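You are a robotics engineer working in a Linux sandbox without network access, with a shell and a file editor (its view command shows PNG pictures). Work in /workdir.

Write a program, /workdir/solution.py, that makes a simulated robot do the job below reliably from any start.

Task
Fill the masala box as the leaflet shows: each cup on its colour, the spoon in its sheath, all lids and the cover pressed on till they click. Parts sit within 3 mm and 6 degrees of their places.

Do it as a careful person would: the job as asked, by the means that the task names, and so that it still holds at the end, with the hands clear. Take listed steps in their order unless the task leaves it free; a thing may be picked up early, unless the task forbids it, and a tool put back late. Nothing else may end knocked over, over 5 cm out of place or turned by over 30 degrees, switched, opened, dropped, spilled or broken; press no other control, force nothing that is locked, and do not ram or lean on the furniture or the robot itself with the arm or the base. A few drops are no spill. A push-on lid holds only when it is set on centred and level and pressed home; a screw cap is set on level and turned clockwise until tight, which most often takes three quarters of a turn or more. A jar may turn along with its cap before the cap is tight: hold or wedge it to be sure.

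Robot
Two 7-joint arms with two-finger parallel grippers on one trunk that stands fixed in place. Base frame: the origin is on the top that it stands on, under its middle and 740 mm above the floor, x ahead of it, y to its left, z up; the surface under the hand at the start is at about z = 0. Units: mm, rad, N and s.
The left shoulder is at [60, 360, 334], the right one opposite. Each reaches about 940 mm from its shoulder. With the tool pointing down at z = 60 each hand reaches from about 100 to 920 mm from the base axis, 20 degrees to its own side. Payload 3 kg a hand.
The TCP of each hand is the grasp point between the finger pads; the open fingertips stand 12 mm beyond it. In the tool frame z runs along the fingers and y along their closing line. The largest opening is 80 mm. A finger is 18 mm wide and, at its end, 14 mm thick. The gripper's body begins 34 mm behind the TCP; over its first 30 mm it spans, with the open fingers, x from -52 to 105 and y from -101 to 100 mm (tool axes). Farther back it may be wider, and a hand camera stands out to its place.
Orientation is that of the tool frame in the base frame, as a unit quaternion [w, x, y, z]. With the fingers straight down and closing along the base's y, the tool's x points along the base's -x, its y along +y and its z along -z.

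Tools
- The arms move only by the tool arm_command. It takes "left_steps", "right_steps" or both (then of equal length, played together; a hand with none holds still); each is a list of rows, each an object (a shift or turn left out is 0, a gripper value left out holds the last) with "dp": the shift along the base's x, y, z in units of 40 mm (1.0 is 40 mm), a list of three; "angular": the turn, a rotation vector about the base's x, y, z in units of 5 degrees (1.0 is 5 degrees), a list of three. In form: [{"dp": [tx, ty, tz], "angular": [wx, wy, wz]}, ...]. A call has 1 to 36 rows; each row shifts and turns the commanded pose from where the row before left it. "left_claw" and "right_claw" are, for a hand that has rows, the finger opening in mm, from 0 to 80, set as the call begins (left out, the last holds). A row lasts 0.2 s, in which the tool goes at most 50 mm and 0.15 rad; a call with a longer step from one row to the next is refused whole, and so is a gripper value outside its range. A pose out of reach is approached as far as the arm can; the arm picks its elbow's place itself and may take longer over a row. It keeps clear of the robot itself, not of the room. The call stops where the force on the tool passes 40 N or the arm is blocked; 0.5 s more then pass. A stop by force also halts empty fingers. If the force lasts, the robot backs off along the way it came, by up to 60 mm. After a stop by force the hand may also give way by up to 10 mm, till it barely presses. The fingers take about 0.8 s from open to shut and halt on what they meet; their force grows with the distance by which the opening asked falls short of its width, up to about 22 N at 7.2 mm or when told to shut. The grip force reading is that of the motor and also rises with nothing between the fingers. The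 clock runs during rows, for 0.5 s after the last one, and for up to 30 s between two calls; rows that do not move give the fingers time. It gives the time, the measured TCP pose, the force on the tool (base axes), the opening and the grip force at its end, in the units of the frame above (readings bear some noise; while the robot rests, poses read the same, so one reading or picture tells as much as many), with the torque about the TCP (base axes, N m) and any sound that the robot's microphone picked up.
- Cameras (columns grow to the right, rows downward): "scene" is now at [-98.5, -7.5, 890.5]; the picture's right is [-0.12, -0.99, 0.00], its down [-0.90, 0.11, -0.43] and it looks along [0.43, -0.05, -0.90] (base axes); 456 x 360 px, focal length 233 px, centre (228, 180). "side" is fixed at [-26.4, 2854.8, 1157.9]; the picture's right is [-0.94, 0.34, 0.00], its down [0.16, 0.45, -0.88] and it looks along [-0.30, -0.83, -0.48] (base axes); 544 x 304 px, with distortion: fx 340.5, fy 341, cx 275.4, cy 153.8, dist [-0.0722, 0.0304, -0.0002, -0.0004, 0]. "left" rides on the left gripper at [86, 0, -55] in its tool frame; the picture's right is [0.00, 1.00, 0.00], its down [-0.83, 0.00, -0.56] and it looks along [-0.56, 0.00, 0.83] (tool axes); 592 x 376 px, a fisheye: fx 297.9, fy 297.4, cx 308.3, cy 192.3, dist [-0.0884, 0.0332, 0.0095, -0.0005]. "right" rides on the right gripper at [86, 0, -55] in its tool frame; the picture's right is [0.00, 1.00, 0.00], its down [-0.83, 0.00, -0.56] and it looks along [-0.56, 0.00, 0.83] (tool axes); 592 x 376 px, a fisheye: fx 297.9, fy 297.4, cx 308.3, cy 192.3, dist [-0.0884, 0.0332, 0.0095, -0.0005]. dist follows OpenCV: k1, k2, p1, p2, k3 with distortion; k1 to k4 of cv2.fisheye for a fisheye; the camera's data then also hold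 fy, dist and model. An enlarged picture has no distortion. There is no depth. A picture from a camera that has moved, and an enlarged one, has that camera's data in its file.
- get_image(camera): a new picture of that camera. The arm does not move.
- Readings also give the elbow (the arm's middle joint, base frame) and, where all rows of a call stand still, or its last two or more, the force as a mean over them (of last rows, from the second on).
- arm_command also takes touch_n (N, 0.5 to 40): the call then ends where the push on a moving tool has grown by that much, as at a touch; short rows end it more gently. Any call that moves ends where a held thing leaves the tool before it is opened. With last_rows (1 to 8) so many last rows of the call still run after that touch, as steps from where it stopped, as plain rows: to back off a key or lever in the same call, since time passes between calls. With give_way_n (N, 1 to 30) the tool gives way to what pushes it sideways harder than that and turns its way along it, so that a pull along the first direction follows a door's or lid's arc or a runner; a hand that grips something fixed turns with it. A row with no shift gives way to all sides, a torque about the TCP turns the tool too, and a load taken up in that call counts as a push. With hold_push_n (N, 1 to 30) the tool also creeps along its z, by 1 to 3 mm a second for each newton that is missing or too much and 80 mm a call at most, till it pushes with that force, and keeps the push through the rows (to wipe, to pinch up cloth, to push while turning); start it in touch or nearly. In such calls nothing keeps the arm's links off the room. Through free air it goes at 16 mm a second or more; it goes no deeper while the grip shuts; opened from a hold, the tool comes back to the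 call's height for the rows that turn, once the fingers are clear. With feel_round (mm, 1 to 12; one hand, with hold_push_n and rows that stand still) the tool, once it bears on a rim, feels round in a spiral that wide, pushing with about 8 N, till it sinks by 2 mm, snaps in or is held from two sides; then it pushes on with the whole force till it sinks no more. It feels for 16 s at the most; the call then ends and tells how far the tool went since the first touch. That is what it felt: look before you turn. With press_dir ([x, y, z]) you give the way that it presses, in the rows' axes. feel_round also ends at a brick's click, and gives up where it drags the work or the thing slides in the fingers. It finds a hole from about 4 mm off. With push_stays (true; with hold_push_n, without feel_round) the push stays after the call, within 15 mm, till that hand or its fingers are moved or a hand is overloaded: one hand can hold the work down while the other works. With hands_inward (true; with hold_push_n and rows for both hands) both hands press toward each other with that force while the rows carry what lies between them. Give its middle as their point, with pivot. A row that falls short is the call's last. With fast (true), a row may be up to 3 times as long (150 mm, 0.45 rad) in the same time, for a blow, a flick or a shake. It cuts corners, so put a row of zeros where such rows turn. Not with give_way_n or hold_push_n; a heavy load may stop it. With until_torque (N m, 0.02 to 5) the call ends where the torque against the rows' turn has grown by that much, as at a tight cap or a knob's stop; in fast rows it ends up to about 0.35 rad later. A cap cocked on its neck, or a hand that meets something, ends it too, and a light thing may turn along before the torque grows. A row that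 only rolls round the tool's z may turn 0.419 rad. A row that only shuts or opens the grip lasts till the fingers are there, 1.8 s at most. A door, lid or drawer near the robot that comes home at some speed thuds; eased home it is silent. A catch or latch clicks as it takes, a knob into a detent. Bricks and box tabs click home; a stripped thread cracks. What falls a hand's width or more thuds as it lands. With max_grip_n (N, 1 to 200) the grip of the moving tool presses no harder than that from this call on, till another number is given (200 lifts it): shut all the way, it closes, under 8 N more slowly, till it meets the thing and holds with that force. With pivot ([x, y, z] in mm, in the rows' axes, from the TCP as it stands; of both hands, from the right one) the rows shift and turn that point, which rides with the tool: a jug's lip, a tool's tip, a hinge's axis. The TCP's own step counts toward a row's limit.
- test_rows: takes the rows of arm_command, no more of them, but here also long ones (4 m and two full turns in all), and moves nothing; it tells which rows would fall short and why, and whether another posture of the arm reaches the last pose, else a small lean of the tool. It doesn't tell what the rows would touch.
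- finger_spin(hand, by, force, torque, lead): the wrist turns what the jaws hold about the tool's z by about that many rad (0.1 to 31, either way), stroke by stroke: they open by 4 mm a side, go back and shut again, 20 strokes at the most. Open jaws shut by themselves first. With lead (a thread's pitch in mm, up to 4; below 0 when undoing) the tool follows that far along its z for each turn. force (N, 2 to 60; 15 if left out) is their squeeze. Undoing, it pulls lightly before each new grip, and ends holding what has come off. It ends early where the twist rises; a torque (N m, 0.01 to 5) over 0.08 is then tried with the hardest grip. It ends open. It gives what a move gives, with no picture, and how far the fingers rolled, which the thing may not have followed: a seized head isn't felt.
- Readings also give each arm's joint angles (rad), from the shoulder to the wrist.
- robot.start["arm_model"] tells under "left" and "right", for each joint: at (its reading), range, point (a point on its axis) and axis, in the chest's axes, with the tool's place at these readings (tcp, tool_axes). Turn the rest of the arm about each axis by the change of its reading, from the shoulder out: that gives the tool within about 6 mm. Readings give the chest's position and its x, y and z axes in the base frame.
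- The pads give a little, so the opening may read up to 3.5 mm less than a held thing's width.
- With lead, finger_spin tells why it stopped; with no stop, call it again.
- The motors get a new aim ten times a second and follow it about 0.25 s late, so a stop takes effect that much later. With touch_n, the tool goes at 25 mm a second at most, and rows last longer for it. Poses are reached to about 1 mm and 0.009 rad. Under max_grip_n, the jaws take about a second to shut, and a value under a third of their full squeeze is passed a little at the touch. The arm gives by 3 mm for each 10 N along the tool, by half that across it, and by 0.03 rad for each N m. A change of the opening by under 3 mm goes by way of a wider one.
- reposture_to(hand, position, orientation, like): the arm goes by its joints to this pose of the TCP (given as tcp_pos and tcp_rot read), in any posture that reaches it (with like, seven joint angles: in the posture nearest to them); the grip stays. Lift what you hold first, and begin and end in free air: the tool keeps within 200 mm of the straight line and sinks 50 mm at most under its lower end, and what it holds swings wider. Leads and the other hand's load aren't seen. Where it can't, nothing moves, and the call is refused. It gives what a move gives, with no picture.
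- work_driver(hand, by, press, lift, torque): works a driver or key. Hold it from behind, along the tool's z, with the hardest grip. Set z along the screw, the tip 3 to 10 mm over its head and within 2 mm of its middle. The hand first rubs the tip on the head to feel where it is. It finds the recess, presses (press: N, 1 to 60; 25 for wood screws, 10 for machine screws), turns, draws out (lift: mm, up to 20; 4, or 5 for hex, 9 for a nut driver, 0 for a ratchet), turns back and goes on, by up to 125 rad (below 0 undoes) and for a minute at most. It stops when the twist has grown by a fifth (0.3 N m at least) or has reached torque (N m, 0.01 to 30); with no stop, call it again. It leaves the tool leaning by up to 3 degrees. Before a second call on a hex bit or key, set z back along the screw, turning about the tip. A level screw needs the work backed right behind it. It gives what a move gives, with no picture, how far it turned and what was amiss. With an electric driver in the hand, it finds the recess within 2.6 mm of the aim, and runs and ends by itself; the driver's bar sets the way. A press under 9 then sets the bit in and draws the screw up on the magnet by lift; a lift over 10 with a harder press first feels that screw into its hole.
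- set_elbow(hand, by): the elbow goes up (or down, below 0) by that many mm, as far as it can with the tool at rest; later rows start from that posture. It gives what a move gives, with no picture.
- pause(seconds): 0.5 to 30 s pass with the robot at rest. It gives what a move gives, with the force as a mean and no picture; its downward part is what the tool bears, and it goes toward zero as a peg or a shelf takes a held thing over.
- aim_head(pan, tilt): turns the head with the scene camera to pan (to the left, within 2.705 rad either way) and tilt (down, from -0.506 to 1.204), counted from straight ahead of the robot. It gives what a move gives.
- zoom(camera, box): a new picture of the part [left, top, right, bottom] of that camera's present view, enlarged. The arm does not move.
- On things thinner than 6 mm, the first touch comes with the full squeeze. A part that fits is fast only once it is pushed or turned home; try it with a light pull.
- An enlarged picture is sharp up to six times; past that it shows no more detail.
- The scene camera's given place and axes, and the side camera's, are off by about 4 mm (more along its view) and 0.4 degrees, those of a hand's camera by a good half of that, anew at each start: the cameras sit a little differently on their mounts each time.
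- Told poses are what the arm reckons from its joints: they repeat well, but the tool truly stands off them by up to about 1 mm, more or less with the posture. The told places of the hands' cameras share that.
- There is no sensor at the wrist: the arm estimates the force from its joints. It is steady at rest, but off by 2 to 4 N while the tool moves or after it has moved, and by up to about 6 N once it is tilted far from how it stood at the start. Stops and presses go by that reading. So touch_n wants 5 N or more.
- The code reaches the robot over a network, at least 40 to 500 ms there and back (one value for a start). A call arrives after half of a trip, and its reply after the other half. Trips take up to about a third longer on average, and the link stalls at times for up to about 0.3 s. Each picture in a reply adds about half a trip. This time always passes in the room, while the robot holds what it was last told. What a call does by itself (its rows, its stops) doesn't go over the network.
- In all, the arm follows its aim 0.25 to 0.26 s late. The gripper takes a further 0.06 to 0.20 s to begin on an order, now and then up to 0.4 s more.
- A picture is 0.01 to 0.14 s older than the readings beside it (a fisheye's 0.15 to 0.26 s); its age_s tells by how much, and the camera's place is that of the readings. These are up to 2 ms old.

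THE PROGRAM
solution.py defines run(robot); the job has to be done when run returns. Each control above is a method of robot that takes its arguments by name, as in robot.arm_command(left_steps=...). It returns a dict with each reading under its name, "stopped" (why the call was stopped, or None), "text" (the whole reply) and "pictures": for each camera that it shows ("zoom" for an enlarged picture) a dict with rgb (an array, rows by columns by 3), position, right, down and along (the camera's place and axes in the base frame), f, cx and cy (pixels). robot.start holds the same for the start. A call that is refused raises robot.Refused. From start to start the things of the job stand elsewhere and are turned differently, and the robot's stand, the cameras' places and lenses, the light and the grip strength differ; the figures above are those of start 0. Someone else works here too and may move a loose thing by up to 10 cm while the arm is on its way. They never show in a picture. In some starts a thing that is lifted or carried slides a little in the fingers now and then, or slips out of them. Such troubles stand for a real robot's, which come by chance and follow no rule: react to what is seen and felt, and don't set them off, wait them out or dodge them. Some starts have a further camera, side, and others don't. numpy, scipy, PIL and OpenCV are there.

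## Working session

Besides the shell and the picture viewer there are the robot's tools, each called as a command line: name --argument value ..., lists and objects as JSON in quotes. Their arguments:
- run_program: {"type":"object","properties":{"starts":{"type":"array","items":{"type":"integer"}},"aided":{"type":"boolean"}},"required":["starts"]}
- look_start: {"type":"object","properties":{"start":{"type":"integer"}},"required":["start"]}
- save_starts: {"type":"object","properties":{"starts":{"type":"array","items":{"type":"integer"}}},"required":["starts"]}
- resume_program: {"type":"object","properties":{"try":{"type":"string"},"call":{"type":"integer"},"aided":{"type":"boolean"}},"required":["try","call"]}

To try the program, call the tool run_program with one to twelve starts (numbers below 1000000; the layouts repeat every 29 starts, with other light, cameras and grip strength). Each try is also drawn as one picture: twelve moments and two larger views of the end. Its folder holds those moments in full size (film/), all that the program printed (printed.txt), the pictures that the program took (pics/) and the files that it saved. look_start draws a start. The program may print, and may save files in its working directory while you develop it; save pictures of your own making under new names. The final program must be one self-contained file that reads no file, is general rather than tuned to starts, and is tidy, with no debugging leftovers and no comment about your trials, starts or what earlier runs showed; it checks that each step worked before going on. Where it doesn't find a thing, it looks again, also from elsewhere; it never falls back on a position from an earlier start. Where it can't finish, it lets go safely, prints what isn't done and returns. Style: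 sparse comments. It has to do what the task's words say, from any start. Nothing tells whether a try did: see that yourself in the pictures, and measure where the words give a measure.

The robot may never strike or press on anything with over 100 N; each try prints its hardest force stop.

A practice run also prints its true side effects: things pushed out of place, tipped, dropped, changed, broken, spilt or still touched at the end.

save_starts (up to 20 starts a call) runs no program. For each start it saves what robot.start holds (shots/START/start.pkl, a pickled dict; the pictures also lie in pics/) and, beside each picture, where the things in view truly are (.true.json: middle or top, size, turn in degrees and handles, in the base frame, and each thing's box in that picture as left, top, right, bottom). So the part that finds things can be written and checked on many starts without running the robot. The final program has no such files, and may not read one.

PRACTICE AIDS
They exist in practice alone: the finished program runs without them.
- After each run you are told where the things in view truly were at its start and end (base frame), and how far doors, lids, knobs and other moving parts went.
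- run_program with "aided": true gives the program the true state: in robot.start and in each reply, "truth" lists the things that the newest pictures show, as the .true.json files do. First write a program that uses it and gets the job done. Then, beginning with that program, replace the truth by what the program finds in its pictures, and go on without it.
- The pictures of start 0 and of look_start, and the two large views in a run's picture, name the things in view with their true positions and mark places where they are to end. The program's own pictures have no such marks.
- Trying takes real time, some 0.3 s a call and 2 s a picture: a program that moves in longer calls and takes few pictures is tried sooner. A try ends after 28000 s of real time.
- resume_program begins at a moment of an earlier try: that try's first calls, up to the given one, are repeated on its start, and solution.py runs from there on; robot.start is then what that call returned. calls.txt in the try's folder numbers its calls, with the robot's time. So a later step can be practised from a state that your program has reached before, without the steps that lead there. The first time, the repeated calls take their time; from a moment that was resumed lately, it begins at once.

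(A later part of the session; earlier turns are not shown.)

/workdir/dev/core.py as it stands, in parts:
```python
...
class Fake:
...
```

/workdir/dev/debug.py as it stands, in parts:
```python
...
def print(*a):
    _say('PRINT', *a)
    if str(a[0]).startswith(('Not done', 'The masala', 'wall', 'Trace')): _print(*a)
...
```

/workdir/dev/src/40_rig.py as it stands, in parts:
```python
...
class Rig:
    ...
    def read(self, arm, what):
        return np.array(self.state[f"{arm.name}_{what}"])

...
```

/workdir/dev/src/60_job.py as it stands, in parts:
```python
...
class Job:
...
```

run_program --starts '[0,1,2,3,4,7,9,11,14,15,22,27]' --aided true

```text
start 0: the program ran to its end; ended at 877 s after 458 calls; force stops 0; side effects: none; picture: runs/014_start0/film.png
truly, at the start (base frame, mm): masala box middle [401.0, -46.0, 33.0], turned -82.0 degrees; salt cup middle [408.0, 157.0, 31.0], turned 142.0 degrees; turmeric cup middle [322.0, 117.0, 31.0], turned -161.0 degrees; pepper cup middle [571.0, 282.0, 19.0], turned 77.0 degrees; chilli cup middle [408.0, 255.0, 31.0], turned -90.0 degrees; cardamom cup middle [431.0, 441.0, 19.0], turned -64.0 degrees; coriander cup middle [547.0, 368.0, 25.0], turned 149.0 degrees; fenugreek cup middle [322.0, 205.0, 31.0], turned 83.0 degrees; spice spoon middle [252.0, 145.0, 41.0], turned -90.0 degrees; cup lid middle [303.0, 391.0, 24.0], turned 31.0 degrees; cup lid middle [190.0, 155.0, 18.0], turned 155.0 degrees; cup lid middle [223.0, 56.0, 12.0], turned -164.0 degrees; cup lid middle [208.0, 300.0, 22.0], turned 88.0 degrees; cup lid middle [207.0, -427.0, 21.0], turned -1.0 degrees; cup lid middle [255.0, -530.0, 12.0], turned -88.0 degrees; cup lid middle [166.0, -251.0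, 12.0], turned 110.0 degrees
truly, at the end (base frame, mm): masala box middle [399.0, -48.0, 33.0], turned -81.0 degrees; salt cup middle [399.0, -48.0, 23.0], turned -169.0 degrees; turmeric cup middle [408.0, -112.0, 23.0], turned -92.0 degrees; pepper cup middle [459.0, -71.0, 23.0], turned 46.0 degrees; chilli cup middle [450.0, -8.0, 23.0], turned -42.0 degrees; cardamom cup middle [390.0, 14.0, 23.0], turned -136.0 degrees; coriander cup middle [340.0, -26.0, 23.0], turned -148.0 degrees; fenugreek cup middle [349.0, -88.0, 23.0], turned 31.0 degrees; spice spoon middle [483.0, -35.0, 33.0], turned -82.0 degrees; cup lid middle [459.0, -71.0, 46.0], turned -59.0 degrees; cup lid middle [450.0, -8.0, 46.0], turned -176.0 degrees; cup lid middle [399.0, -48.0, 46.0], turned -136.0 degrees; cup lid middle [340.0, -26.0, 46.0], turned 28.0 degrees; cup lid middle [349.0, -88.0, 46.0], turned -12.0 degrees; cup lid middle [408.0, -112.0, 46.0], turned 61.0 degrees; cup lid middle [390.0, 14.0, 46.0], turned 38.0 degrees
The masala box is filled and closed.
wall 1364 cpu 79 calls 456

start 1: the program ran to its end; ended at 766 s after 463 calls; force stops 0; side effects: none; picture: runs/014_start1/film.png
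truly, at the start (base frame, mm): masala box middle [399.0, -150.0, 33.0], turned -101.0 degrees; salt cup middle [578.0, 185.0, 19.0], turned 142.0 degrees; turmeric cup middle [186.0, -54.0, 19.0], turned -1.0 degrees; pepper cup middle [363.0, 130.0, 31.0], turned 171.0 degrees; chilli cup middle [195.0, 23.0, 25.0], turned 81.0 degrees; cardamom cup middle [480.0, 286.0, 31.0], turned 14.0 degrees; coriander cup middle [173.0, 248.0, 19.0], turned 31.0 degrees; fenugreek cup middle [336.0, 35.0, 31.0], turned 171.0 degrees; spice spoon middle [252.0, 45.0, 41.0], turned -90.0 degrees; cup lid middle [466.0, 188.0, 24.0], turned -159.0 degrees; cup lid middle [369.0, 349.0, 12.0], turned 55.0 degrees; cup lid middle [332.0, 258.0, 24.0], turned -172.0 degrees; cup lid middle [218.0, 140.0, 24.0], turned -173.0 degrees; cup lid middle [221.0, -309.0, 20.0], turned -14.0 degrees; window cover middle [449.0, -546.0, 29.0], turned 54.0 degrees; masala leaflet middle [642.0, -145.0, 133.0], turned -90.0 degrees
truly, at the end (base frame, mm): masala box middle [397.0, -148.0, 33.0], turned -109.0 degrees; salt cup middle [396.0, -148.0, 23.0], turned 115.0 degrees; turmeric cup middle [376.0, -208.0, 23.0], turned 39.0 degrees; pepper cup middle [438.0, -196.0, 23.0], turned -127.0 degrees; chilli cup middle [459.0, -137.0, 23.0], turned 122.0 degrees; cardamom cup middle [418.0, -88.0, 23.0], turned 4.0 degrees; coriander cup middle [173.0, 248.0, 19.0], turned 31.0 degrees; fenugreek cup middle [336.0, 35.0, 31.0], turned 171.0 degrees; spice spoon middle [477.0, -176.0, 33.0], turned -110.0 degrees; cup lid middle [396.0, -148.0, 46.0], turned -167.0 degrees; cup lid middle [459.0, -137.0, 46.0], turned 55.0 degrees; cup lid middle [438.0, -196.0, 46.0], turned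 -90.0 degrees; cup lid middle [418.0, -88.0, 46.0], turned 137.0 degrees; cup lid middle [221.0, -309.0, 20.0], turned -14.0 degrees; cup lid middle [152.0, -497.0, 12.0], turned 14.0 degrees; cup lid middle [376.0, -208.0, 46.0], turned -110.0 degrees
Not done: fenugreek cup capped and seated; coriander cup capped and seated; cover pressed on
wall 1296 cpu 130 calls 455

start 2: the program ran to its end; ended at 823 s after 480 calls; force stops 0; side effects: none; picture: runs/014_start2/film.png
truly, at the start (base frame, mm): masala box middle [363.0, -271.0, 33.0], turned -91.0 degrees; salt cup middle [172.0, 83.0, 19.0], turned 131.0 degrees; turmeric cup middle [345.0, -81.0, 31.0], turned 165.0 degrees; pepper cup middle [355.0, 249.0, 19.0], turned 70.0 degrees; chilli cup middle [230.0, 248.0, 19.0], turned 70.0 degrees; cardamom cup middle [509.0, 76.0, 31.0], turned 138.0 degrees; coriander cup middle [465.0, 219.0, 25.0], turned 173.0 degrees; fenugreek cup middle [324.0, 101.0, 31.0], turned -180.0 degrees; cup lid middle [180.0, -42.0, 12.0], turned 65.0 degrees; cup lid middle [198.0, -173.0, 12.0], turned 163.0 degrees; cup lid middle [252.0, 155.0, 24.0], turned -90.0 degrees; cup lid middle [454.0, -20.0, 24.0], turned 8.0 degrees; cup lid middle [264.0, -499.0, 24.0], turned 99.0 degrees; cup lid middle [205.0, -291.0, 12.0], turned 158.0 degrees; cup lid middle [205.0, -637.0, 21.0], turned -26.0 degrees; window cover middle [482.0, -617.0, 29.0], turned 177.0 degrees
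truly, at the end (base frame, mm): masala box middle [363.0, -271.0, 33.0], turned -91.0 degrees; salt cup middle [363.0, -271.0, 23.0], turned -171.0 degrees; turmeric cup middle [362.0, -336.0, 23.0], turned 144.0 degrees; pepper cup middle [418.0, -305.0, 23.0], turned -111.0 degrees; chilli cup middle [419.0, -241.0, 23.0], turned 88.0 degrees; cardamom cup middle [365.0, -206.0, 23.0], turned 177.0 degrees; coriander cup middle [465.0, 219.0, 25.0], turned 173.0 degrees; fenugreek cup middle [307.0, -302.0, 23.0], turned -121.0 degrees; spice spoon middle [448.0, -272.0, 33.0], turned -91.0 degrees; cup lid middle [307.0, -302.0, 46.0], turned 122.0 degrees; cup lid middle [418.0, -305.0, 46.0], turned -18.0 degrees; cup lid middle [419.0, -241.0, 46.0], turned -72.0 degrees; cup lid middle [363.0, -271.0, 46.0], turned 26.0 degrees; cup lid middle [362.0, -336.0, 46.0], turned 158.0 degrees; cup lid middle [205.0, -291.0, 12.0], turned 158.0 degrees; cup lid middle [365.0, -206.0, 46.0], turned 35.0 degrees
Not done: coriander cup capped and seated; cover pressed on
wall 1339 cpu 126 calls 480

start 3: the program ran to its end; ended at 523 s after 309 calls; force stops 0; side effects: dabba lid is still touched; picture: runs/014_start3/film.png
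truly, at the start (base frame, mm): masala box middle [349.0, -155.0, 33.0], turned -171.0 degrees; salt cup middle [387.0, 74.0, 31.0], turned 81.0 degrees; turmeric cup middle [160.0, -97.0, 19.0], turned -3.0 degrees; pepper cup middle [312.0, 320.0, 25.0], turned 24.0 degrees; chilli cup middle [441.0, 155.0, 31.0], turned -94.0 degrees; cardamom cup middle [546.0, 176.0, 25.0], turned 85.0 degrees; coriander cup middle [472.0, 270.0, 31.0], turned -35.0 degrees; fenugreek cup middle [560.0, 264.0, 19.0], turned -8.0 degrees; spice spoon middle [252.0, 45.0, 41.0], turned -90.0 degrees; cup lid middle [176.0, 37.0, 12.0], turned 159.0 degrees; cup lid middle [153.0, 233.0, 12.0], turned 175.0 degrees; cup lid middle [221.0, 345.0, 12.0], turned 52.0 degrees; cup lid middle [245.0, 204.0, 24.0], turned 84.0 degrees; cup lid middle [152.0, -261.0, 12.0], turned 176.0 degrees; cup lid middle [160.0, -550.0, 12.0], turned 28.0 degrees; cup lid middle [295.0, -616.0, 18.0], turned -83.0 degrees
truly, at the end (base frame, mm): masala box middle [349.0, -155.0, 33.0], turned -171.0 degrees; salt cup middle [349.0, -155.0, 23.0], turned 120.0 degrees; turmeric cup middle [160.0, -97.0, 19.0], turned -3.0 degrees; pepper cup middle [326.0, -215.0, 23.0], turned 161.0 degrees; chilli cup middle [389.0, -206.0, 23.0], turned 5.0 degrees; cardamom cup middle [546.0, 176.0, 25.0], turned 85.0 degrees; coriander cup middle [472.0, 270.0, 31.0], turned -35.0 degrees; fenugreek cup middle [560.0, 264.0, 19.0], turned -8.0 degrees; spice spoon middle [361.0, -239.0, 33.0], turned -173.0 degrees; cup lid middle [326.0, -215.0, 46.0], turned -141.0 degrees; cup lid middle [153.0, 233.0, 12.0], turned 175.0 degrees; cup lid middle [221.0, 345.0, 12.0], turned 52.0 degrees; cup lid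 middle [349.0, -155.0, 46.0], turned 122.0 degrees; cup lid middle [152.0, -261.0, 12.0], turned 176.0 degrees; cup lid middle [291.0, -420.0, 142.0], turned 28.0 degrees; cup lid middle [389.0, -206.0, 46.0], turned 36.0 degrees
Not done: cardamom cup capped and seated; turmeric cup capped and seated; fenugreek cup capped and seated; coriander cup capped and seated; cover pressed on
wall 814 cpu 53 calls 265

start 4: the program ran to its end; ended at 1581 s after 894 calls; force stops 0; side effects: none; picture: runs/014_start4/film.png
truly, at the start (base frame, mm): masala box middle [397.0, -188.0, 33.0], turned -90.0 degrees; salt cup middle [431.0, 44.0, 31.0], turned 59.0 degrees; turmeric cup middle [343.0, -1.0, 27.0], turned -77.0 degrees; pepper cup middle [407.0, 283.0, 31.0], turned -60.0 degrees; chilli cup middle [195.0, 118.0, 25.0], turned 55.0 degrees; cardamom cup middle [438.0, 152.0, 31.0], turned 114.0 degrees; coriander cup middle [292.0, 262.0, 31.0], turned 175.0 degrees; fenugreek cup middle [563.0, 249.0, 19.0], turned 70.0 degrees; cup lid middle [203.0, -72.0, 12.0], turned -159.0 degrees; cup lid middle [285.0, 115.0, 24.0], turned -3.0 degrees; cup lid middle [208.0, 235.0, 22.0], turned -59.0 degrees; cup lid middle [260.0, 352.0, 12.0], turned 131.0 degrees; cup lid middle [401.0, -363.0, 24.0], turned -42.0 degrees; cup lid middle [156.0, -259.0, 12.0], turned -97.0 degrees; window cover middle [389.0, -547.0, 30.0], turned 91.0 degrees; spice board middle [372.0, 155.0, 16.0], turned -90.0 degrees
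truly, at the end (base frame, mm): masala box middle [397.0, -188.0, 33.0], turned -90.0 degrees; salt cup middle [397.0, -189.0, 23.0], turned 78.0 degrees; turmeric cup middle [397.0, -253.0, 23.0], turned -119.0 degrees; pepper cup middle [453.0, -221.0, 23.0], turned -20.0 degrees; chilli cup middle [452.0, -157.0, 23.0], turned 54.0 degrees; cardamom cup middle [398.0, -124.0, 23.0], turned 153.0 degrees; coriander cup middle [344.0, -150.0, 32.0], turned -37.0 degrees; fenugreek cup middle [342.0, -220.0, 23.0], turned 29.0 degrees; spice spoon middle [482.0, -189.0, 33.0], turned -91.0 degrees; cup lid middle [397.0, -189.0, 46.0], turned -120.0 degrees; cup lid middle [452.0, -157.0, 46.0], turned -42.0 degrees; cup lid middle [397.0, -253.0, 46.0], turned 141.0 degrees; cup lid middle [342.0, -220.0, 46.0], turned 90.0 degrees; cup lid middle [453.0, -221.0, 46.0], turned -178.0 degrees; cup lid middle [339.0, -172.0, 35.0], turned -20.0 degrees; cup lid middle [398.0, -124.0, 46.0], turned -148.0 degrees
Not done: coriander cup capped and seated; cover pressed on
wall 2361 cpu 264 calls 893

start 7: the program ran to its end; ended at 580 s after 347 calls; force stops 0; side effects: none; picture: runs/014_start7/film.png
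truly, at the start (base frame, mm): masala box middle [339.0, -49.0, 33.0], turned 91.0 degrees; salt cup middle [491.0, 176.0, 31.0], turned -175.0 degrees; turmeric cup middle [500.0, 12.0, 19.0], turned -81.0 degrees; pepper cup middle [555.0, 269.0, 19.0], turned 173.0 degrees; chilli cup middle [408.0, 255.0, 31.0], turned -90.0 degrees; cardamom cup middle [334.0, 291.0, 31.0], turned 14.0 degrees; coriander cup middle [563.0, 349.0, 19.0], turned 23.0 degrees; fenugreek cup middle [166.0, 105.0, 19.0], turned 171.0 degrees; spice spoon middle [252.0, 145.0, 41.0], turned -90.0 degrees; cup lid middle [324.0, 135.0, 24.0], turned 68.0 degrees; cup lid middle [308.0, 440.0, 12.0], turned -27.0 degrees; cup lid middle [205.0, 423.0, 18.0], turned -111.0 degrees; cup lid middle [239.0, 305.0, 24.0], turned -116.0 degrees; cup lid middle [152.0, 26.0, 12.0], turned -90.0 degrees; cup lid middle [157.0, -144.0, 12.0], turned 80.0 degrees; cup lid middle [296.0, -503.0, 20.0], turned -71.0 degrees
truly, at the end (base frame, mm): masala box middle [337.0, -48.0, 33.0], turned 89.0 degrees; salt cup middle [336.0, -48.0, 23.0], turned 135.0 degrees; turmeric cup middle [338.0, 16.0, 23.0], turned 178.0 degrees; pepper cup middle [282.0, -15.0, 23.0], turned -36.0 degrees; chilli cup middle [282.0, -78.0, 23.0], turned -49.0 degrees; cardamom cup middle [335.0, -112.0, 23.0], turned 55.0 degrees; coriander cup middle [391.0, -81.0, 23.0], turned -38.0 degrees; fenugreek cup middle [393.0, -17.0, 23.0], turned -170.0 degrees; spice spoon middle [252.0, -46.0, 33.0], turned 89.0 degrees; cup lid middle [336.0, -48.0, 46.0], turned 17.0 degrees; cup lid middle [338.0, 16.0, 46.0], turned -128.0 degrees; cup lid middle [391.0, -81.0, 46.0], turned 48.0 degrees; cup lid middle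 [335.0, -112.0, 46.0], turned -96.0 degrees; cup lid middle [393.0, -17.0, 46.0], turned -10.0 degrees; cup lid middle [282.0, -78.0, 46.0], turned 101.0 degrees; cup lid middle [282.0, -15.0, 46.0], turned -61.0 degrees
The masala box is filled and closed.
wall 972 cpu 42 calls 345

start 9: the program ran to its end; ended at 1318 s after 837 calls; force stops 0; side effects: dabba lid is still touched; picture: runs/014_start9/film.png
truly, at the start (base frame, mm): masala box middle [381.0, -124.0, 33.0], turned -88.0 degrees; salt cup middle [504.0, 69.0, 31.0], turned 85.0 degrees; turmeric cup middle [408.0, 55.0, 31.0], turned -90.0 degrees; pepper cup middle [487.0, 155.0, 31.0], turned -90.0 degrees; chilli cup middle [572.0, 292.0, 19.0], turned 31.0 degrees; cardamom cup middle [436.0, 257.0, 31.0], turned 76.0 degrees; coriander cup middle [573.0, 204.0, 19.0], turned -144.0 degrees; fenugreek cup middle [188.0, 38.0, 19.0], turned -170.0 degrees; cup lid middle [323.0, 50.0, 24.0], turned -3.0 degrees; cup lid middle [345.0, 355.0, 12.0], turned 127.0 degrees; cup lid middle [173.0, 288.0, 12.0], turned 121.0 degrees; cup lid middle [203.0, 139.0, 20.0], turned -109.0 degrees; cup lid middle [223.0, -271.0, 18.0], turned 91.0 degrees; window cover middle [442.0, -549.0, 29.0], turned 87.0 degrees; masala leaflet middle [651.0, -67.0, 133.0], turned -90.0 degrees; spice board middle [372.0, 155.0, 16.0], turned -90.0 degrees
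truly, at the end (base frame, mm): masala box middle [381.0, -124.0, 33.0], turned -88.0 degrees; salt cup middle [382.0, -125.0, 23.0], turned 67.0 degrees; turmeric cup middle [408.0, 55.0, 31.0], turned -90.0 degrees; pepper cup middle [439.0, -154.0, 23.0], turned -108.0 degrees; chilli cup middle [435.0, -91.0, 23.0], turned -107.0 degrees; cardamom cup middle [380.0, -61.0, 23.0], turned 97.0 degrees; coriander cup middle [573.0, 204.0, 19.0], turned -144.0 degrees; fenugreek cup middle [188.0, 38.0, 19.0], turned -170.0 degrees; spice spoon middle [467.0, -122.0, 33.0], turned -89.0 degrees; cup lid middle [382.0, -125.0, 46.0], turned -21.0 degrees; cup lid middle [439.0, -154.0, 46.0], turned 129.0 degrees; cup lid middle [173.0, 288.0, 12.0], turned 121.0 degrees; cup lid middle [380.0, -61.0, 46.0], turned -128.0 degrees; cup lid middle [310.0, -274.0, 135.0], turned 130.0 degrees; cup lid middle [207.0, -461.0, 22.0], turned 85.0 degrees; cup lid middle [435.0, -91.0, 46.0], turned -47.0 degrees
Not done: turmeric cup capped and seated; fenugreek cup capped and seated; coriander cup capped and seated; cover pressed on
wall 2091 cpu 287 calls 794

start 11: the program ran to its end; ended at 724 s after 368 calls; force stops 0; side effects: none; picture: runs/014_start11/film.png
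truly, at the start (base frame, mm): masala box middle [214.0, -20.0, 33.0], turned -2.0 degrees; salt cup middle [459.0, -37.0, 19.0], turned -52.0 degrees; turmeric cup middle [278.0, 260.0, 31.0], turned -129.0 degrees; pepper cup middle [334.0, 371.0, 31.0], turned -85.0 degrees; chilli cup middle [294.0, 448.0, 19.0], turned 74.0 degrees; cardamom cup middle [487.0, 355.0, 31.0], turned -90.0 degrees; coriander cup middle [459.0, 446.0, 19.0], turned 110.0 degrees; fenugreek cup middle [170.0, 234.0, 19.0], turned 65.0 degrees; spice spoon middle [252.0, 145.0, 41.0], turned -90.0 degrees; cup lid middle [572.0, 361.0, 12.0], turned -92.0 degrees; cup lid middle [579.0, 280.0, 12.0], turned -77.0 degrees; cup lid middle [191.0, 433.0, 12.0], turned -29.0 degrees; cup lid middle [187.0, 147.0, 18.0], turned 23.0 degrees; cup lid middle [277.0, -212.0, 24.0], turned 168.0 degrees; cup lid middle [162.0, -247.0, 12.0], turned 74.0 degrees; window cover middle [436.0, -404.0, 30.0], turned -80.0 degrees
truly, at the end (base frame, mm): masala box middle [214.0, -20.0, 33.0], turned -2.0 degrees; salt cup middle [214.0, -20.0, 23.0], turned -84.0 degrees; turmeric cup middle [278.0, -21.0, 23.0], turned 139.0 degrees; pepper cup middle [249.0, 34.0, 23.0], turned -157.0 degrees; chilli cup middle [185.0, 36.0, 23.0], turned 2.0 degrees; cardamom cup middle [151.0, -17.0, 23.0], turned 59.0 degrees; coriander cup middle [181.0, -74.0, 23.0], turned 98.0 degrees; fenugreek cup middle [245.0, -77.0, 23.0], turned 73.0 degrees; spice spoon middle [218.0, 65.0, 33.0], turned -2.0 degrees; cup lid middle [249.0, 34.0, 46.0], turned 155.0 degrees; cup lid middle [214.0, -20.0, 46.0], turned -109.0 degrees; cup lid middle [245.0, -77.0, 46.0], turned -101.0 degrees; cup lid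 middle [278.0, -21.0, 46.0], turned -110.0 degrees; cup lid middle [185.0, 36.0, 46.0], turned 134.0 degrees; cup lid middle [181.0, -74.0, 46.0], turned 2.0 degrees; cup lid middle [151.0, -17.0, 46.0], turned -95.0 degrees
The masala box is filled and closed.
wall 1128 cpu 46 calls 368

start 14: the program ran to its end; ended at 512 s after 347 calls; force stops 0; side effects: dabba lid is still touched; picture: runs/014_start14/film.png
truly, at the start (base frame, mm): masala box middle [377.0, -273.0, 33.0], turned -84.0 degrees; salt cup middle [410.0, 44.0, 31.0], turned 80.0 degrees; turmeric cup middle [170.0, -115.0, 19.0], turned 83.0 degrees; pepper cup middle [349.0, -99.0, 28.0], turned 147.0 degrees; chilli cup middle [283.0, 244.0, 19.0], turned -41.0 degrees; cardamom cup middle [489.0, -83.0, 31.0], turned -117.0 degrees; coriander cup middle [483.0, 138.0, 31.0], turned 135.0 degrees; fenugreek cup middle [545.0, 226.0, 19.0], turned 156.0 degrees; spice spoon middle [252.0, -55.0, 41.0], turned -90.0 degrees; cup lid middle [377.0, 151.0, 24.0], turned -71.0 degrees; cup lid middle [413.0, 240.0, 12.0], turned 170.0 degrees; cup lid middle [259.0, 136.0, 24.0], turned -145.0 degrees; cup lid middle [157.0, 179.0, 12.0], turned -60.0 degrees; cup lid middle [155.0, -454.0, 12.0], turned 92.0 degrees; cup lid middle [191.0, -354.0, 12.0], turned -29.0 degrees; cup lid middle [263.0, -740.0, 12.0], turned 94.0 degrees
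truly, at the end (base frame, mm): masala box middle [377.0, -272.0, 33.0], turned -84.0 degrees; salt cup middle [377.0, -271.0, 23.0], turned 105.0 degrees; turmeric cup middle [384.0, -336.0, 23.0], turned 148.0 degrees; pepper cup middle [435.0, -299.0, 23.0], turned 169.0 degrees; chilli cup middle [430.0, -235.0, 23.0], turned -15.0 degrees; cardamom cup middle [371.0, -208.0, 23.0], turned -51.0 degrees; coriander cup middle [360.0, 520.0, 497.0], turned -157.0 degrees; fenugreek cup middle [325.0, -309.0, 23.0], turned -37.0 degrees; spice spoon middle [462.0, -264.0, 33.0], turned -85.0 degrees; cup lid middle [377.0, -271.0, 46.0], turned -26.0 degrees; cup lid middle [430.0, -235.0, 46.0], turned 136.0 degrees; cup lid middle [435.0, -299.0, 46.0], turned 84.0 degrees; cup lid middle [384.0, -336.0, 46.0], turned 45.0 degrees; cup lid middle [325.0, -309.0, 46.0], turned -121.0 degrees; cup lid middle [341.0, 520.0, 511.0], turned -42.0 degrees; cup lid middle [371.0, -208.0, 46.0], turned -80.0 degrees
Not done: coriander cup capped and seated; cover pressed on
wall 863 cpu 41 calls 347

start 15: the program ran to its end; ended at 559 s after 338 calls; force stops 0; side effects: none; picture: runs/014_start15/film.png
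truly, at the start (base frame, mm): masala box middle [334.0, -256.0, 33.0], turned 15.0 degrees; salt cup middle [562.0, 36.0, 19.0], turned 80.0 degrees; turmeric cup middle [174.0, 72.0, 19.0], turned -19.0 degrees; pepper cup middle [324.0, 229.0, 19.0], turned -127.0 degrees; chilli cup middle [463.0, -19.0, 31.0], turned -19.0 degrees; cardamom cup middle [545.0, 147.0, 25.0], turned -150.0 degrees; coriander cup middle [378.0, 75.0, 31.0], turned 6.0 degrees; fenugreek cup middle [374.0, -64.0, 31.0], turned 76.0 degrees; spice spoon middle [252.0, -55.0, 41.0], turned -90.0 degrees; cup lid middle [177.0, 194.0, 12.0], turned 88.0 degrees; cup lid middle [268.0, 59.0, 24.0], turned 57.0 degrees; cup lid middle [458.0, 241.0, 12.0], turned -43.0 degrees; cup lid middle [193.0, -46.0, 19.0], turned 77.0 degrees; cup lid middle [164.0, -488.0, 12.0], turned 45.0 degrees; cup lid middle [341.0, -450.0, 24.0], turned -102.0 degrees; cup lid middle [265.0, -680.0, 24.0], turned -104.0 degrees
truly, at the end (base frame, mm): masala box middle [335.0, -256.0, 33.0], turned 15.0 degrees; salt cup middle [335.0, -255.0, 23.0], turned 45.0 degrees; turmeric cup middle [396.0, -240.0, 23.0], turned -34.0 degrees; pepper cup middle [351.0, -194.0, 23.0], turned 178.0 degrees; chilli cup middle [289.0, -211.0, 23.0], turned -34.0 degrees; cardamom cup middle [273.0, -273.0, 23.0], turned -26.0 degrees; coriander cup middle [318.0, -318.0, 23.0], turned 51.0 degrees; fenugreek cup middle [380.0, -302.0, 23.0], turned -60.0 degrees; spice spoon middle [312.0, -174.0, 33.0], turned 15.0 degrees; cup lid middle [273.0, -273.0, 46.0], turned 133.0 degrees; cup lid middle [289.0, -211.0, 46.0], turned 41.0 degrees; cup lid middle [335.0, -255.0, 46.0], turned -77.0 degrees; cup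 lid middle [351.0, -194.0, 46.0], turned 42.0 degrees; cup lid middle [318.0, -318.0, 46.0], turned -130.0 degrees; cup lid middle [380.0, -302.0, 46.0], turned -78.0 degrees; cup lid middle [396.0, -240.0, 46.0], turned -79.0 degrees
The masala box is filled and closed.
wall 892 cpu 38 calls 338

start 22: the program ran to its end; ended at 1036 s after 615 calls; force stops 0; side effects: none; picture: runs/014_start22/film.png
truly, at the start (base frame, mm): masala box middle [372.0, -245.0, 33.0], turned -90.0 degrees; salt cup middle [447.0, -104.0, 26.0], turned 84.0 degrees; turmeric cup middle [177.0, 199.0, 19.0], turned -16.0 degrees; pepper cup middle [327.0, -73.0, 31.0], turned 170.0 degrees; chilli cup middle [437.0, 96.0, 31.0], turned 103.0 degrees; cardamom cup middle [521.0, 188.0, 31.0], turned 32.0 degrees; coriander cup middle [576.0, 78.0, 19.0], turned -70.0 degrees; fenugreek cup middle [165.0, -269.0, 19.0], turned -134.0 degrees; spice spoon middle [252.0, -55.0, 41.0], turned -90.0 degrees; cup lid middle [329.0, 155.0, 24.0], turned -90.0 degrees; cup lid middle [281.0, 251.0, 12.0], turned -64.0 degrees; cup lid middle [166.0, -86.0, 12.0], turned -167.0 degrees; cup lid middle [257.0, 18.0, 24.0], turned -62.0 degrees; cup lid middle [211.0, -453.0, 23.0], turned 162.0 degrees; cup lid middle [308.0, -390.0, 21.0], turned -94.0 degrees; cup lid middle [185.0, -656.0, 12.0], turned 142.0 degrees
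truly, at the end (base frame, mm): masala box middle [372.0, -246.0, 33.0], turned -90.0 degrees; salt cup middle [371.0, -246.0, 23.0], turned 82.0 degrees; turmeric cup middle [371.0, -310.0, 23.0], turned 84.0 degrees; pepper cup middle [427.0, -278.0, 23.0], turned 10.0 degrees; chilli cup middle [428.0, -214.0, 23.0], turned -37.0 degrees; cardamom cup middle [371.0, -182.0, 23.0], turned 11.0 degrees; coriander cup middle [316.0, -214.0, 23.0], turned -90.0 degrees; fenugreek cup middle [316.0, -278.0, 23.0], turned -157.0 degrees; spice spoon middle [456.0, -246.0, 33.0], turned -90.0 degrees; cup lid middle [427.0, -278.0, 46.0], turned 110.0 degrees; cup lid middle [371.0, -182.0, 46.0], turned -123.0 degrees; cup lid middle [428.0, -214.0, 46.0], turned 113.0 degrees; cup lid middle [371.0, -246.0, 46.0], turned 35.0 degrees; cup lid middle [316.0, -278.0, 46.0], turned 158.0 degrees; cup lid middle [316.0, -214.0, 46.0], turned -34.0 degrees; cup lid middle [371.0, -310.0, 46.0], turned -95.0 degrees
The masala box is filled and closed.
wall 1634 cpu 121 calls 603

start 27: the program ran to its end; ended at 912 s after 444 calls; force stops 0; side effects: none; picture: runs/014_start27/film.png
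truly, at the start (base frame, mm): masala box middle [326.0, -191.0, 33.0], turned -93.0 degrees; salt cup middle [354.0, 64.0, 31.0], turned -4.0 degrees; turmeric cup middle [113.0, 42.0, 19.0], turned 68.0 degrees; pepper cup middle [269.0, 267.0, 26.0], turned -74.0 degrees; chilli cup middle [522.0, 113.0, 19.0], turned 12.0 degrees; cardamom cup middle [262.0, 5.0, 31.0], turned 53.0 degrees; coriander cup middle [120.0, 152.0, 19.0], turned -102.0 degrees; fenugreek cup middle [131.0, -117.0, 19.0], turned -32.0 degrees; cup lid middle [357.0, 287.0, 12.0], turned -20.0 degrees; cup lid middle [508.0, 253.0, 12.0], turned -6.0 degrees; cup lid middle [180.0, 232.0, 23.0], turned -9.0 degrees; cup lid middle [275.0, 111.0, 24.0], turned -3.0 degrees; cup lid middle [147.0, -254.0, 12.0], turned -49.0 degrees; cup lid middle [383.0, -388.0, 24.0], turned 101.0 degrees; window cover middle [366.0, -589.0, 30.0], turned 165.0 degrees; masala leaflet middle [592.0, -195.0, 133.0], turned -90.0 degrees
truly, at the end (base frame, mm): masala box middle [326.0, -189.0, 33.0], turned -96.0 degrees; salt cup middle [327.0, -189.0, 23.0], turned 10.0 degrees; turmeric cup middle [320.0, -253.0, 23.0], turned 23.0 degrees; pepper cup middle [378.0, -226.0, 23.0], turned -78.0 degrees; chilli cup middle [384.0, -163.0, 23.0], turned 45.0 degrees; cardamom cup middle [333.0, -125.0, 23.0], turned 36.0 degrees; coriander cup middle [120.0, 152.0, 19.0], turned -102.0 degrees; fenugreek cup middle [131.0, -117.0, 19.0], turned -32.0 degrees; spice spoon middle [411.0, -198.0, 33.0], turned -96.0 degrees; cup lid middle [333.0, -125.0, 46.0], turned -101.0 degrees; cup lid middle [327.0, -189.0, 46.0], turned 108.0 degrees; cup lid middle [320.0, -253.0, 46.0], turned -15.0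 degrees; cup lid middle [378.0, -226.0, 46.0], turned -69.0 degrees; cup lid middle [147.0, -254.0, 12.0], turned -49.0 degrees; cup lid middle [157.0, -459.0, 23.0], turned -3.0 degrees; cup lid middle [384.0, -163.0, 46.0], turned 175.0 degrees
Not done: fenugreek cup capped and seated; coriander cup capped and seated; cover pressed on
wall 1381 cpu 108 calls 444
```

```bash
cd /workdir; for r in runs/014_start*; do echo "== $r"; grep -E "PRINT" $r/log.txt | cut -c1-200; done
```

```text
== runs/014_start0
[115 211] PRINT chilli cup capped and seated: the lid was missed
[177 330] PRINT cardamom cup capped and seated: reposture_to was refused: it found no way there; nothing moved
[177 330] PRINT cardamom cup capped and seated: reposture_to was refused: it found no way there; nothing moved
[235 434] PRINT cardamom cup capped and seated: the cup cannot be made out
[456 877] PRINT The masala box is filled and closed.
[456 877] PRINT wall 1364 cpu 79 calls 456
== runs/014_start1
[134 214] PRINT chilli cup capped and seated: the cup cannot be made out
[267 443] PRINT turmeric cup capped and seated: reposture_to was refused: it found no way there; nothing moved
[267 443] PRINT turmeric cup capped and seated: reposture_to was refused: it found no way there; nothing moved
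[327 542] PRINT fenugreek cup capped and seated: reposture_to was refused: it found no way there; nothing moved
[327 542] PRINT fenugreek cup capped and seated: reposture_to was refused: it found no way there; nothing moved
[359 595] PRINT fenugreek cup capped and seated: reposture_to was refused: it found no way there; nothing moved
[391 651] PRINT fenugreek cup capped and seated: reposture_to was refused: it found no way there; nothing moved
[423 709] PRINT fenugreek cup capped and seated: reposture_to was refused: it found no way there; nothing moved
[455 765] PRINT fenugreek cup capped and seated: reposture_to was refused: it found no way there; nothing moved
[455 765] PRINT Not done: fenugreek cup capped and seated; coriander cup capped and seated; cover pressed on
[455 765] PRINT wall 1296 cpu 130 calls 455
== runs/014_start11
[115 226] PRINT chilli cup capped and seated: the lid was missed
[368 724] PRINT The masala box is filled and closed.
[368 724] PRINT wall 1128 cpu 46 calls 368
== runs/014_start14
[146 228] PRINT pepper cup capped and seated: the lid was missed
[316 486] PRINT coriander cup capped and seated: a place that was free is taken
[321 490] PRINT coriander cup capped and seated: a place that was free is taken
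[326 494] PRINT coriander cup capped and seated: a place that was free is taken
[331 497] PRINT coriander cup capped and seated: a place that was free is taken
[336 501] PRINT coriander cup capped and seated: a place that was free is taken
[341 505] PRINT coriander cup capped and seated: a place that was free is taken
[346 508] PRINT while clearing the hands: a place that was free is taken
[347 512] PRINT Not done: coriander cup capped and seated; cover pressed on
[347 512] PRINT wall 863 cpu 41 calls 347
== runs/014_start15
[338 559] PRINT The masala box is filled and closed.
[338 559] PRINT wall 892 cpu 38 calls 338
== runs/014_start2
[178 303] PRINT cardamom cup capped and seated: the lid was missed
[186 314] PRINT cardamom cup capped and seated: the left arm cannot get there
[352 584] PRINT coriander cup capped and seated: the lid is out of reach
[352 584] PRINT coriander cup capped and seated: the lid is out of reach
[383 640] PRINT coriander cup capped and seated: the lid is out of reach
[415 700] PRINT coriander cup capped and seated: the lid is out of reach
[447 758] PRINT coriander cup capped and seated: the lid is out of reach
[479 817] PRINT coriander cup capped and seated: the lid is out of reach
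[480 823] PRINT Not done: coriander cup capped and seated; cover pressed on
[480 823] PRINT wall 1339 cpu 126 calls 480
== runs/014_start22
[114 194] PRINT salt cup capped and seated: the lid did not click
[259 439] PRINT turmeric cup capped and seated: the right arm cannot get there
[285 475] PRINT turmeric cup capped and seated: the right arm cannot get there
[390 656] PRINT fenugreek cup capped and seated: the capped slipped out of the left hand
[447 761] PRINT coriander cup capped and seated: reposture_to was refused: it found no way there; nothing moved
[448 764] PRINT coriander cup capped and seated: reposture_to was refused: it found no way there; nothing moved
[480 823] PRINT coriander cup capped and seated: reposture_to was refused: it found no way there; nothing moved
[548 946] PRINT cover pressed on: the cover slipped out of the right hand
[603 1036] PRINT The masala box is filled and closed.
[603 1036] PRINT wall 1634 cpu 121 calls 603
== runs/014_start27
[260 530] PRINT fenugreek cup capped and seated: the lid was missed
[269 544] PRINT fenugreek cup capped and seated: the lid was missed
[312 631] PRINT fenugreek cup capped and seated: the lid was missed
[355 725] PRINT fenugreek cup capped and seated: the lid was missed
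[398 815] PRINT fenugreek cup capped and seated: the lid was missed
[441 904] PRINT fenugreek cup capped and seated: the lid was missed
[444 912] PRINT Not done: fenugreek cup capped and seated; coriander cup capped and seated; cover pressed on
[444 912] PRINT wall 1381 cpu 108 calls 444
== runs/014_start3
[ 87 164] PRINT salt cup capped and seated: the lid was missed
[177 331] PRINT pepper cup capped and seated: the cup cannot be made out
[263 499] PRINT cardamom cup capped and seated: reposture_to was refused: it found no way there; nothing moved
[265 510] PRINT cardamom cup capped and seated: reposture_to was refused: it found no way there; nothing moved
[265 510] PRINT cardamom cup capped and seated: reposture_to was refused: it found no way there; nothing moved
[265 510] PRINT cardamom cup capped and seated: reposture_to was refused: it found no way there; nothing moved
[265 510] PRINT cardamom cup capped and seated: reposture_to was refused: it found no way there; nothing moved
[265 510] PRINT cardamom cup capped and seated: reposture_to was refused: it found no way there; nothing moved
[265 510] PRINT while clearing the hands: reposture_to was refused: it found no way there; nothing moved
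[265 510] PRINT while clearing the hands: reposture_to was refused: it found no way there; nothing moved
[265 510] PRINT Not done: cardamom cup capped and seated; turmeric cup capped and seated; fenugreek cup capped and seated; coriander cup capped and seated; cover pressed on
[265 510] PRINT wall 814 cpu 53 calls 265
== runs/014_start4
[200 355] PRINT turmeric cup capped and seated: the right hand was stopped on its way in
[226 390] PRINT turmeric cup capped and seated: the cup cannot be made out
[330 574] PRINT fenugreek cup capped and seated: the left hand was stopped on its way in
[407 697] PRINT coriander cup capped and seated: the capped slipped out of the left hand
[504 873] PRINT coriander cup capped and seated: the coriander cup is not to be seen
[601 1051] PRINT coriander cup capped and seated: the coriander cup is not to be seen
[698 1229] PRINT coriander cup capped and seated: the coriander cup is not to be seen
[795 1405] PRINT coriander cup capped and seated: the coriander cup is not to be seen
[892 1577] PRINT coriander cup capped and seated: the coriander cup is not to be seen
[893 1580] PRINT Not done: coriander cup capped and seated; cover pressed on
[893 1580] PRINT wall 2361 cpu 264 calls 893
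== runs/014_start7
[ 87 141] PRINT salt cup capped and seated: the lid was missed
[345 580] PRINT The masala box is filled and closed.
[345 580] PRINT wall 972 cpu 42 calls 345
== runs/014_start9
[150 237] PRINT salt cup capped and seated: the lid is not where it was seen
[254 406] PRINT salt cup capped and seated: the lid is not where it was seen
[404 647] PRINT pepper cup capped and seated: the pepper cup is not to be seen
[500 811] PRINT pepper cup capped and seated: the pepper cup is not to be seen
[597 974] PRINT pepper cup capped and seated: the pepper cup is not to be seen
[694 1142] PRINT pepper cup capped and seated: the pepper cup is not to be seen
[793 1310] PRINT turmeric cup capped and seated: reposture_to was refused: it found no way there; nothing moved
[794 1311] PRINT turmeric cup capped and seated: reposture_to was refused: it found no way there; nothing moved
[794 1311] PRINT turmeric cup capped and seated: reposture_to was refused: it found no way there; nothing moved
[794 1311] PRINT turmeric cup capped and seated: reposture_to was refused: it found no way there; nothing moved
[794 1311] PRINT turmeric cup capped and seated: reposture_to was refused: it found no way there; nothing moved
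[794 1311] PRINT turmeric cup capped and seated: reposture_to was refused: it found no way there; nothing moved
[794 1311] PRINT while clearing the hands: reposture_to was refused: it found no way there; nothing moved
[794 1311] PRINT while clearing the hands: reposture_to was refused: it found no way there; nothing moved
[794 1311] PRINT Not done: turmeric cup capped and seated; fenugreek cup capped and seated; coriander cup capped and seated; cover pressed on
[794 1311] PRINT wall 2091 cpu 287 calls 794
```

```bash
cd /workdir; cat > dev/ctx.sh <<'E'
#!/bin/bash
# ctx.sh pattern before runs...
p=$1; b=$2; shift; shift
for r in "$@"; do echo "== $r"; grep -v "^        <" runs/$r/log.txt | grep -m${M:-1} -B$b -A${A:-0} -E "$p" | cut -c1-${W:-190} | sed -e 's/  */ /g' -e 's/<lid \[[^>]*t1[0-9][0-9][^>]*>, //'; done
E
chmod +x dev/ctx.sh; dev/ctx.sh "was missed" 7 014_start{0,11,14,2,3,7}; M=3 dev/ctx.sh "was missed" 6 014_start27
```

```text
== 014_start0
[105 191] choose -> (right, <lid [302.9 390.9 8.4] t1.0 s0.82>) pitch 15
[105 191] pick (right, <lid [302.9 390.9 8.4] t1.0 s0.82>)
[106 195] grip -> 29.7 
[110 200] measure -> <lid [303.9 390. 12.1] t0.0 s0.81> err [ 0.9 -1. 0.1] tilt 0
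[112 206] lower -> -1.0 way [303.9 390. 38.5] lean 15 yaw -20 off [-0.3 -0.2 -1. ] F [0.7 0.4 0.3]
[113 207] grip -> 0.0 
[114 209] grip -> 30.0 
[115 211] PRINT chilli cup capped and seated: the lid was missed
== 014_start11
[105 208] choose -> (left, <lid [ 278. -214.1 8.5] t1.6 s0.84>) pitch 30
[105 208] pick (left, <lid [ 278. -214.1 8.5] t1.6 s0.84>)
[106 211] grip -> 30.1 
[110 215] measure -> <lid [ 275.8 -211.8 12.2] t0.0 s0.76> err [-1.2 0.2 0.2] tilt 0
[112 221] lower -> -1.0 way [ 275.8 -211.8 39.6] lean 30 yaw -20 off [-0.3 0. -1. ] F [0.6 0.9 0. ]
[113 222] grip -> 0.0 
[114 224] grip -> 30.1 
[115 226] PRINT chilli cup capped and seated: the lid was missed
== 014_start14
[134 207] choose -> (left, <lid [259. 133.8 3.4] t2.0 s0.84>) pitch 15
[134 207] pick (left, <lid [259. 133.8 3.4] t2.0 s0.84>)
[135 210] grip -> 29.6 
[141 219] measure -> <lid [258.5 137.1 12. ] t0.0 s0.72> err [-0.5 1.1 0. ] tilt 0
[143 223] lower -> -0.4 way [258.5 137.1 38.4] lean 15 yaw -40 off [ 0.3 0.3 -0.4] F [1.4 1. 0.3]
[144 225] grip -> 0.0 
[145 226] grip -> 30.0 
[146 228] PRINT pepper cup capped and seated: the lid was missed
== 014_start2
[164 283] pick (left, <lid [178.2 -39.1 0. ] t1.0 s0.86>)
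[165 286] grip -> 30.4 
[169 290] measure -> <lid [180.2 -41. 0. ] t0.0 s0.78> err [0.2 1. 0. ] tilt 0
[173 294] measure -> <lid [180.1 -41.1 -0.1] t0.0 s0.79> err [ 0.1 0.9 -0.1] tilt 0
[175 298] lower -> 0.9 way [180.1 -41.1 24.4] lean 0 yaw 140 off [ 0. -0. 0.9] F [ 0.1 -0.1 1. ]
[176 300] grip -> 0.0 
[177 301] grip -> 30.1 
[178 303] PRINT cardamom cup capped and seated: the lid was missed
== 014_start3
[ 77 145] choose -> (left, <lid [176.3 35.8 0. ] t1.1 s0.80>) pitch 15
[ 77 145] pick (left, <lid [176.3 35.8 0. ] t1.1 s0.80>)
[ 78 148] grip -> 29.9 
[ 82 154] measure -> <lid [175.9 36.7 -0.2] t0.0 s0.80> err [-0.1 -0.3 -0.2] tilt 0
[ 84 159] lower -> 0.6 way [175.9 36.7 26.2] lean 15 yaw -40 off [ 0.2 -0.4 0.6] F [ 0.1 -1.3 1. ]
[ 85 161] grip -> 0.0 
[ 86 162] grip -> 30.0 
[ 87 164] PRINT salt cup capped and seated: the lid was missed
== 014_start7
[ 76 124] choose -> (right, <lid [320.5 138.2 9.4] t0.7 s0.81>) pitch 15
[ 76 124] pick (right, <lid [320.5 138.2 9.4] t0.7 s0.81>)
[ 77 126] grip -> 29.8 
[ 82 132] measure -> <lid [325. 134.5 12.1] t0.0 s0.71> err [ 1. -0.5 0.1] tilt 0
[ 84 137] lower -> 0.5 way [325. 134.5 38.5] lean 15 yaw 60 off [-0.1 -0.9 0.5] F [ 1.9 -1.8 1.4]
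[ 85 138] grip -> 0.0 
[ 86 139] grip -> 30.1 
[ 87 141] PRINT salt cup capped and seated: the lid was missed
== 014_start27
[250 511] pick (left, <lid [ 149.5 -252.1 0. ] t0.4 s0.86>)
[251 514] grip -> 30.2 
[256 522] measure -> <lid [ 147.4 -253.8 0.2] t0.0 s0.66> err [0.4 0.2 0.2] tilt 0
[258 527] ! arm_command stopped in row 5 (left hand): TOUCH; the comma []
[258 527] lower -> 17.8 way [ 147.4 -253.8 27.3] lean 50 yaw 60 off [-1.1 0.3 17.8] F [-2.8 -2.4 2.4]
[259 528] grip -> 30.2 
[260 530] PRINT fenugreek cup capped and seated: the lid was missed
--
[261 532] choose -> (left, <lid [ 147.4 -253.8 0.2] t0.0 s0.86>) pitch 50
[261 532] pick (left, <lid [ 147.4 -253.8 0.2] t0.0 s0.86>)
[265 536] measure -> <lid [ 147.3 -253.7 0.2] t0.0 s0.59> err [0.3 0.3 0.2] tilt 0
[267 541] ! arm_command stopped in row 4 (left hand): TOUCH; the comma []
[267 541] lower -> 18.4 way [ 147.3 -253.7 27.3] lean 50 yaw 60 off [ 0.2 -0.1 18.4] F [-2.4 -1.2 1.5]
[268 542] grip -> 30.2 
[269 544] PRINT fenugreek cup capped and seated: the lid was missed
--
[302 608] choose -> (left, <lid [ 148.2 -255.1 0. ] t1.0 s0.85>) pitch 50
[302 608] pick (left, <lid [ 148.2 -255.1 0. ] t1.0 s0.85>)
[308 623] measure -> <lid [ 147.4 -253.8 0.2] t0.0 s0.60> err [0.4 0.2 0.2] tilt 0
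[310 628] ! arm_command stopped in row 5 (left hand): TOUCH; the comma []
[310 628] lower -> 18.1 way [ 147.4 -253.8 27.3] lean 50 yaw 60 off [-0.3 -0.8 18.1] F [-2. -1.1 1. ]
[311 629] grip -> 30.2 
[312 631] PRINT fenugreek cup capped and seated: the lid was missed
```

```bash
cd /workdir; dev/ctx.sh "refused" 7 014_start{0,1,22,3,9}; python - <<'E'
exec(open('/workdir/dev/core.py').read())
j=Job(Fake(0))
for a in j.rig.arms: print(a.rest,a.low,a.high)
E
```

```text
== 014_start0
[171 316] lower -> 0.6 way [460.1 -70.9 59.7] lean 14 yaw 147 off [-0.3 0.6 0.6] F [-0.5 -0.8 5.8]
[172 318] grip -> 23.0 
[175 323] confirm -> None <capped pepper [461.1 -70.8 4.4] t0.3 s0.79> off [-0.1 0.2 0.7] err [ 1. -0.8 -0.1] tilt 0
[175 323] fill (cardamom)
[175 323] choose -> (left, <lid [ 167.3 -251.1 0. ] t0.9 s0.84>) pitch 30
[175 323] pick (left, <lid [ 167.3 -251.1 0. ] t0.9 s0.84>)
[176 327] grip -> 29.4 
[177 330] PRINT cardamom cup capped and seated: reposture_to was refused: it found no way there; nothing moved
== 014_start1
[261 432] ! {'hold_push_n': 6, 'feel_round': 3, 'press_dir': [0, 0, -1]} ['the right tool went since the first touch: [1.3, -0.3, -4.2]'] [[418.1, -88.8, 58.0]]
[262 433] grip -> 22.8 
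[265 437] confirm -> None <capped cardamom [417.8 -88. 3.9] t0.1 s0.71> off [1.6 0.5 0.2] err [-0.2 -0.1 -0.6] tilt 0
[265 437] fill (turmeric)
[265 437] choose -> (left, <lid [ 222.5 -313.8 5.1] t16.4 s0.77>) pitch 30
[265 437] pick (left, <lid [ 222.5 -313.8 5.1] t16.4 s0.77>)
[266 440] grip -> 29.5 
[267 443] PRINT turmeric cup capped and seated: reposture_to was refused: it found no way there; nothing moved
== 014_start22
[439 749] grip -> 22.8 
[442 754] confirm -> None <capped fenugreek [ 314.3 -279. 4.6] t0.2 s0.76> off [-0.2 -0.4 0.6] err [-1.7 -0.9 0.1] tilt 0
[442 754] fill (coriander)
[442 754] choose -> (left, <lid [ 307.5 -393.9 4.2] t18.6 s0.83>) pitch 15
[442 754] pick (left, <lid [ 307.5 -393.9 4.2] t18.6 s0.83>)
[443 756] grip -> 29.7 
[447 761] measure -> <lid [ 305.8 -394.6 10.7] t19.6 s0.73> err [-2.2 -0.6 1. ] tilt 20
[447 761] PRINT coriander cup capped and seated: reposture_to was refused: it found no way there; nothing moved
== 014_start3
[249 474] pick (right, <lid [ 159.3 -551.1 0. ] t1.7 s0.87>)
[250 478] grip -> 30.0 
[255 486] measure -> <lid [ 159.8 -549.6 0.2] t0.0 s0.77> err [-0.2 0.4 0.2] tilt 0
[259 490] measure -> <lid [ 159.7 -549.6 0.2] t0.0 s0.76> err [-0.3 0.4 0.2] tilt 0
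[261 495] lower -> -0.2 way [ 159.7 -549.6 26.6] lean 15 yaw -160 off [ 0.7 -0.1 -0.2] F [ 1.1 -0.1 -0.2]
[262 497] grip -> 12.5 
[263 499] press_on (right, B<cup cardamom [539.2 175.6 3.6] t19.4 s0.78>, 12)
[263 499] PRINT cardamom cup capped and seated: reposture_to was refused: it found no way there; nothing moved
== 014_start9
[779 1284] pick (right, <lid [ 171.7 -543.2 0. ] t1.6 s0.83>)
[780 1287] grip -> 30.0 
[784 1294] measure -> <lid [ 171.6 -542.2 0.2] t0.0 s0.74> err [0.6 0.8 0.2] tilt 0
[788 1298] measure -> <lid [ 171.6 -542.3 0.2] t0.0 s0.71> err [0.6 0.7 0.2] tilt 0
[790 1302] lower -> -0.2 way [ 171.6 -542.3 26.7] lean 15 yaw -160 off [ 0.3 -0.6 -0.2] F [-3.8 1. 0.5]
[791 1304] grip -> 12.2 
[792 1306] press_on (right, B<cup turmeric [405.5 53.6 5.3] t0.2 s0.76>, 12)
[793 1310] PRINT turmeric cup capped and seated: reposture_to was refused: it found no way there; nothing moved
[-0.53 -0.74  0.    2.26  0.    1.63 -0.53] [-2.86 -1.73 -2.86  0.1  -2.86 -0.58 -3.65] [2.86 1.73 2.86 3.04 2.86 3.12 2.08]
[-0.54 -0.74 -0.    2.26  0.    1.63 -0.54] [-2.86 -1.73 -2.86  0.1  -2.86 -0.58 -3.65] [2.86 1.73 2.86 3.04 2.86 3.12 2.08]
```

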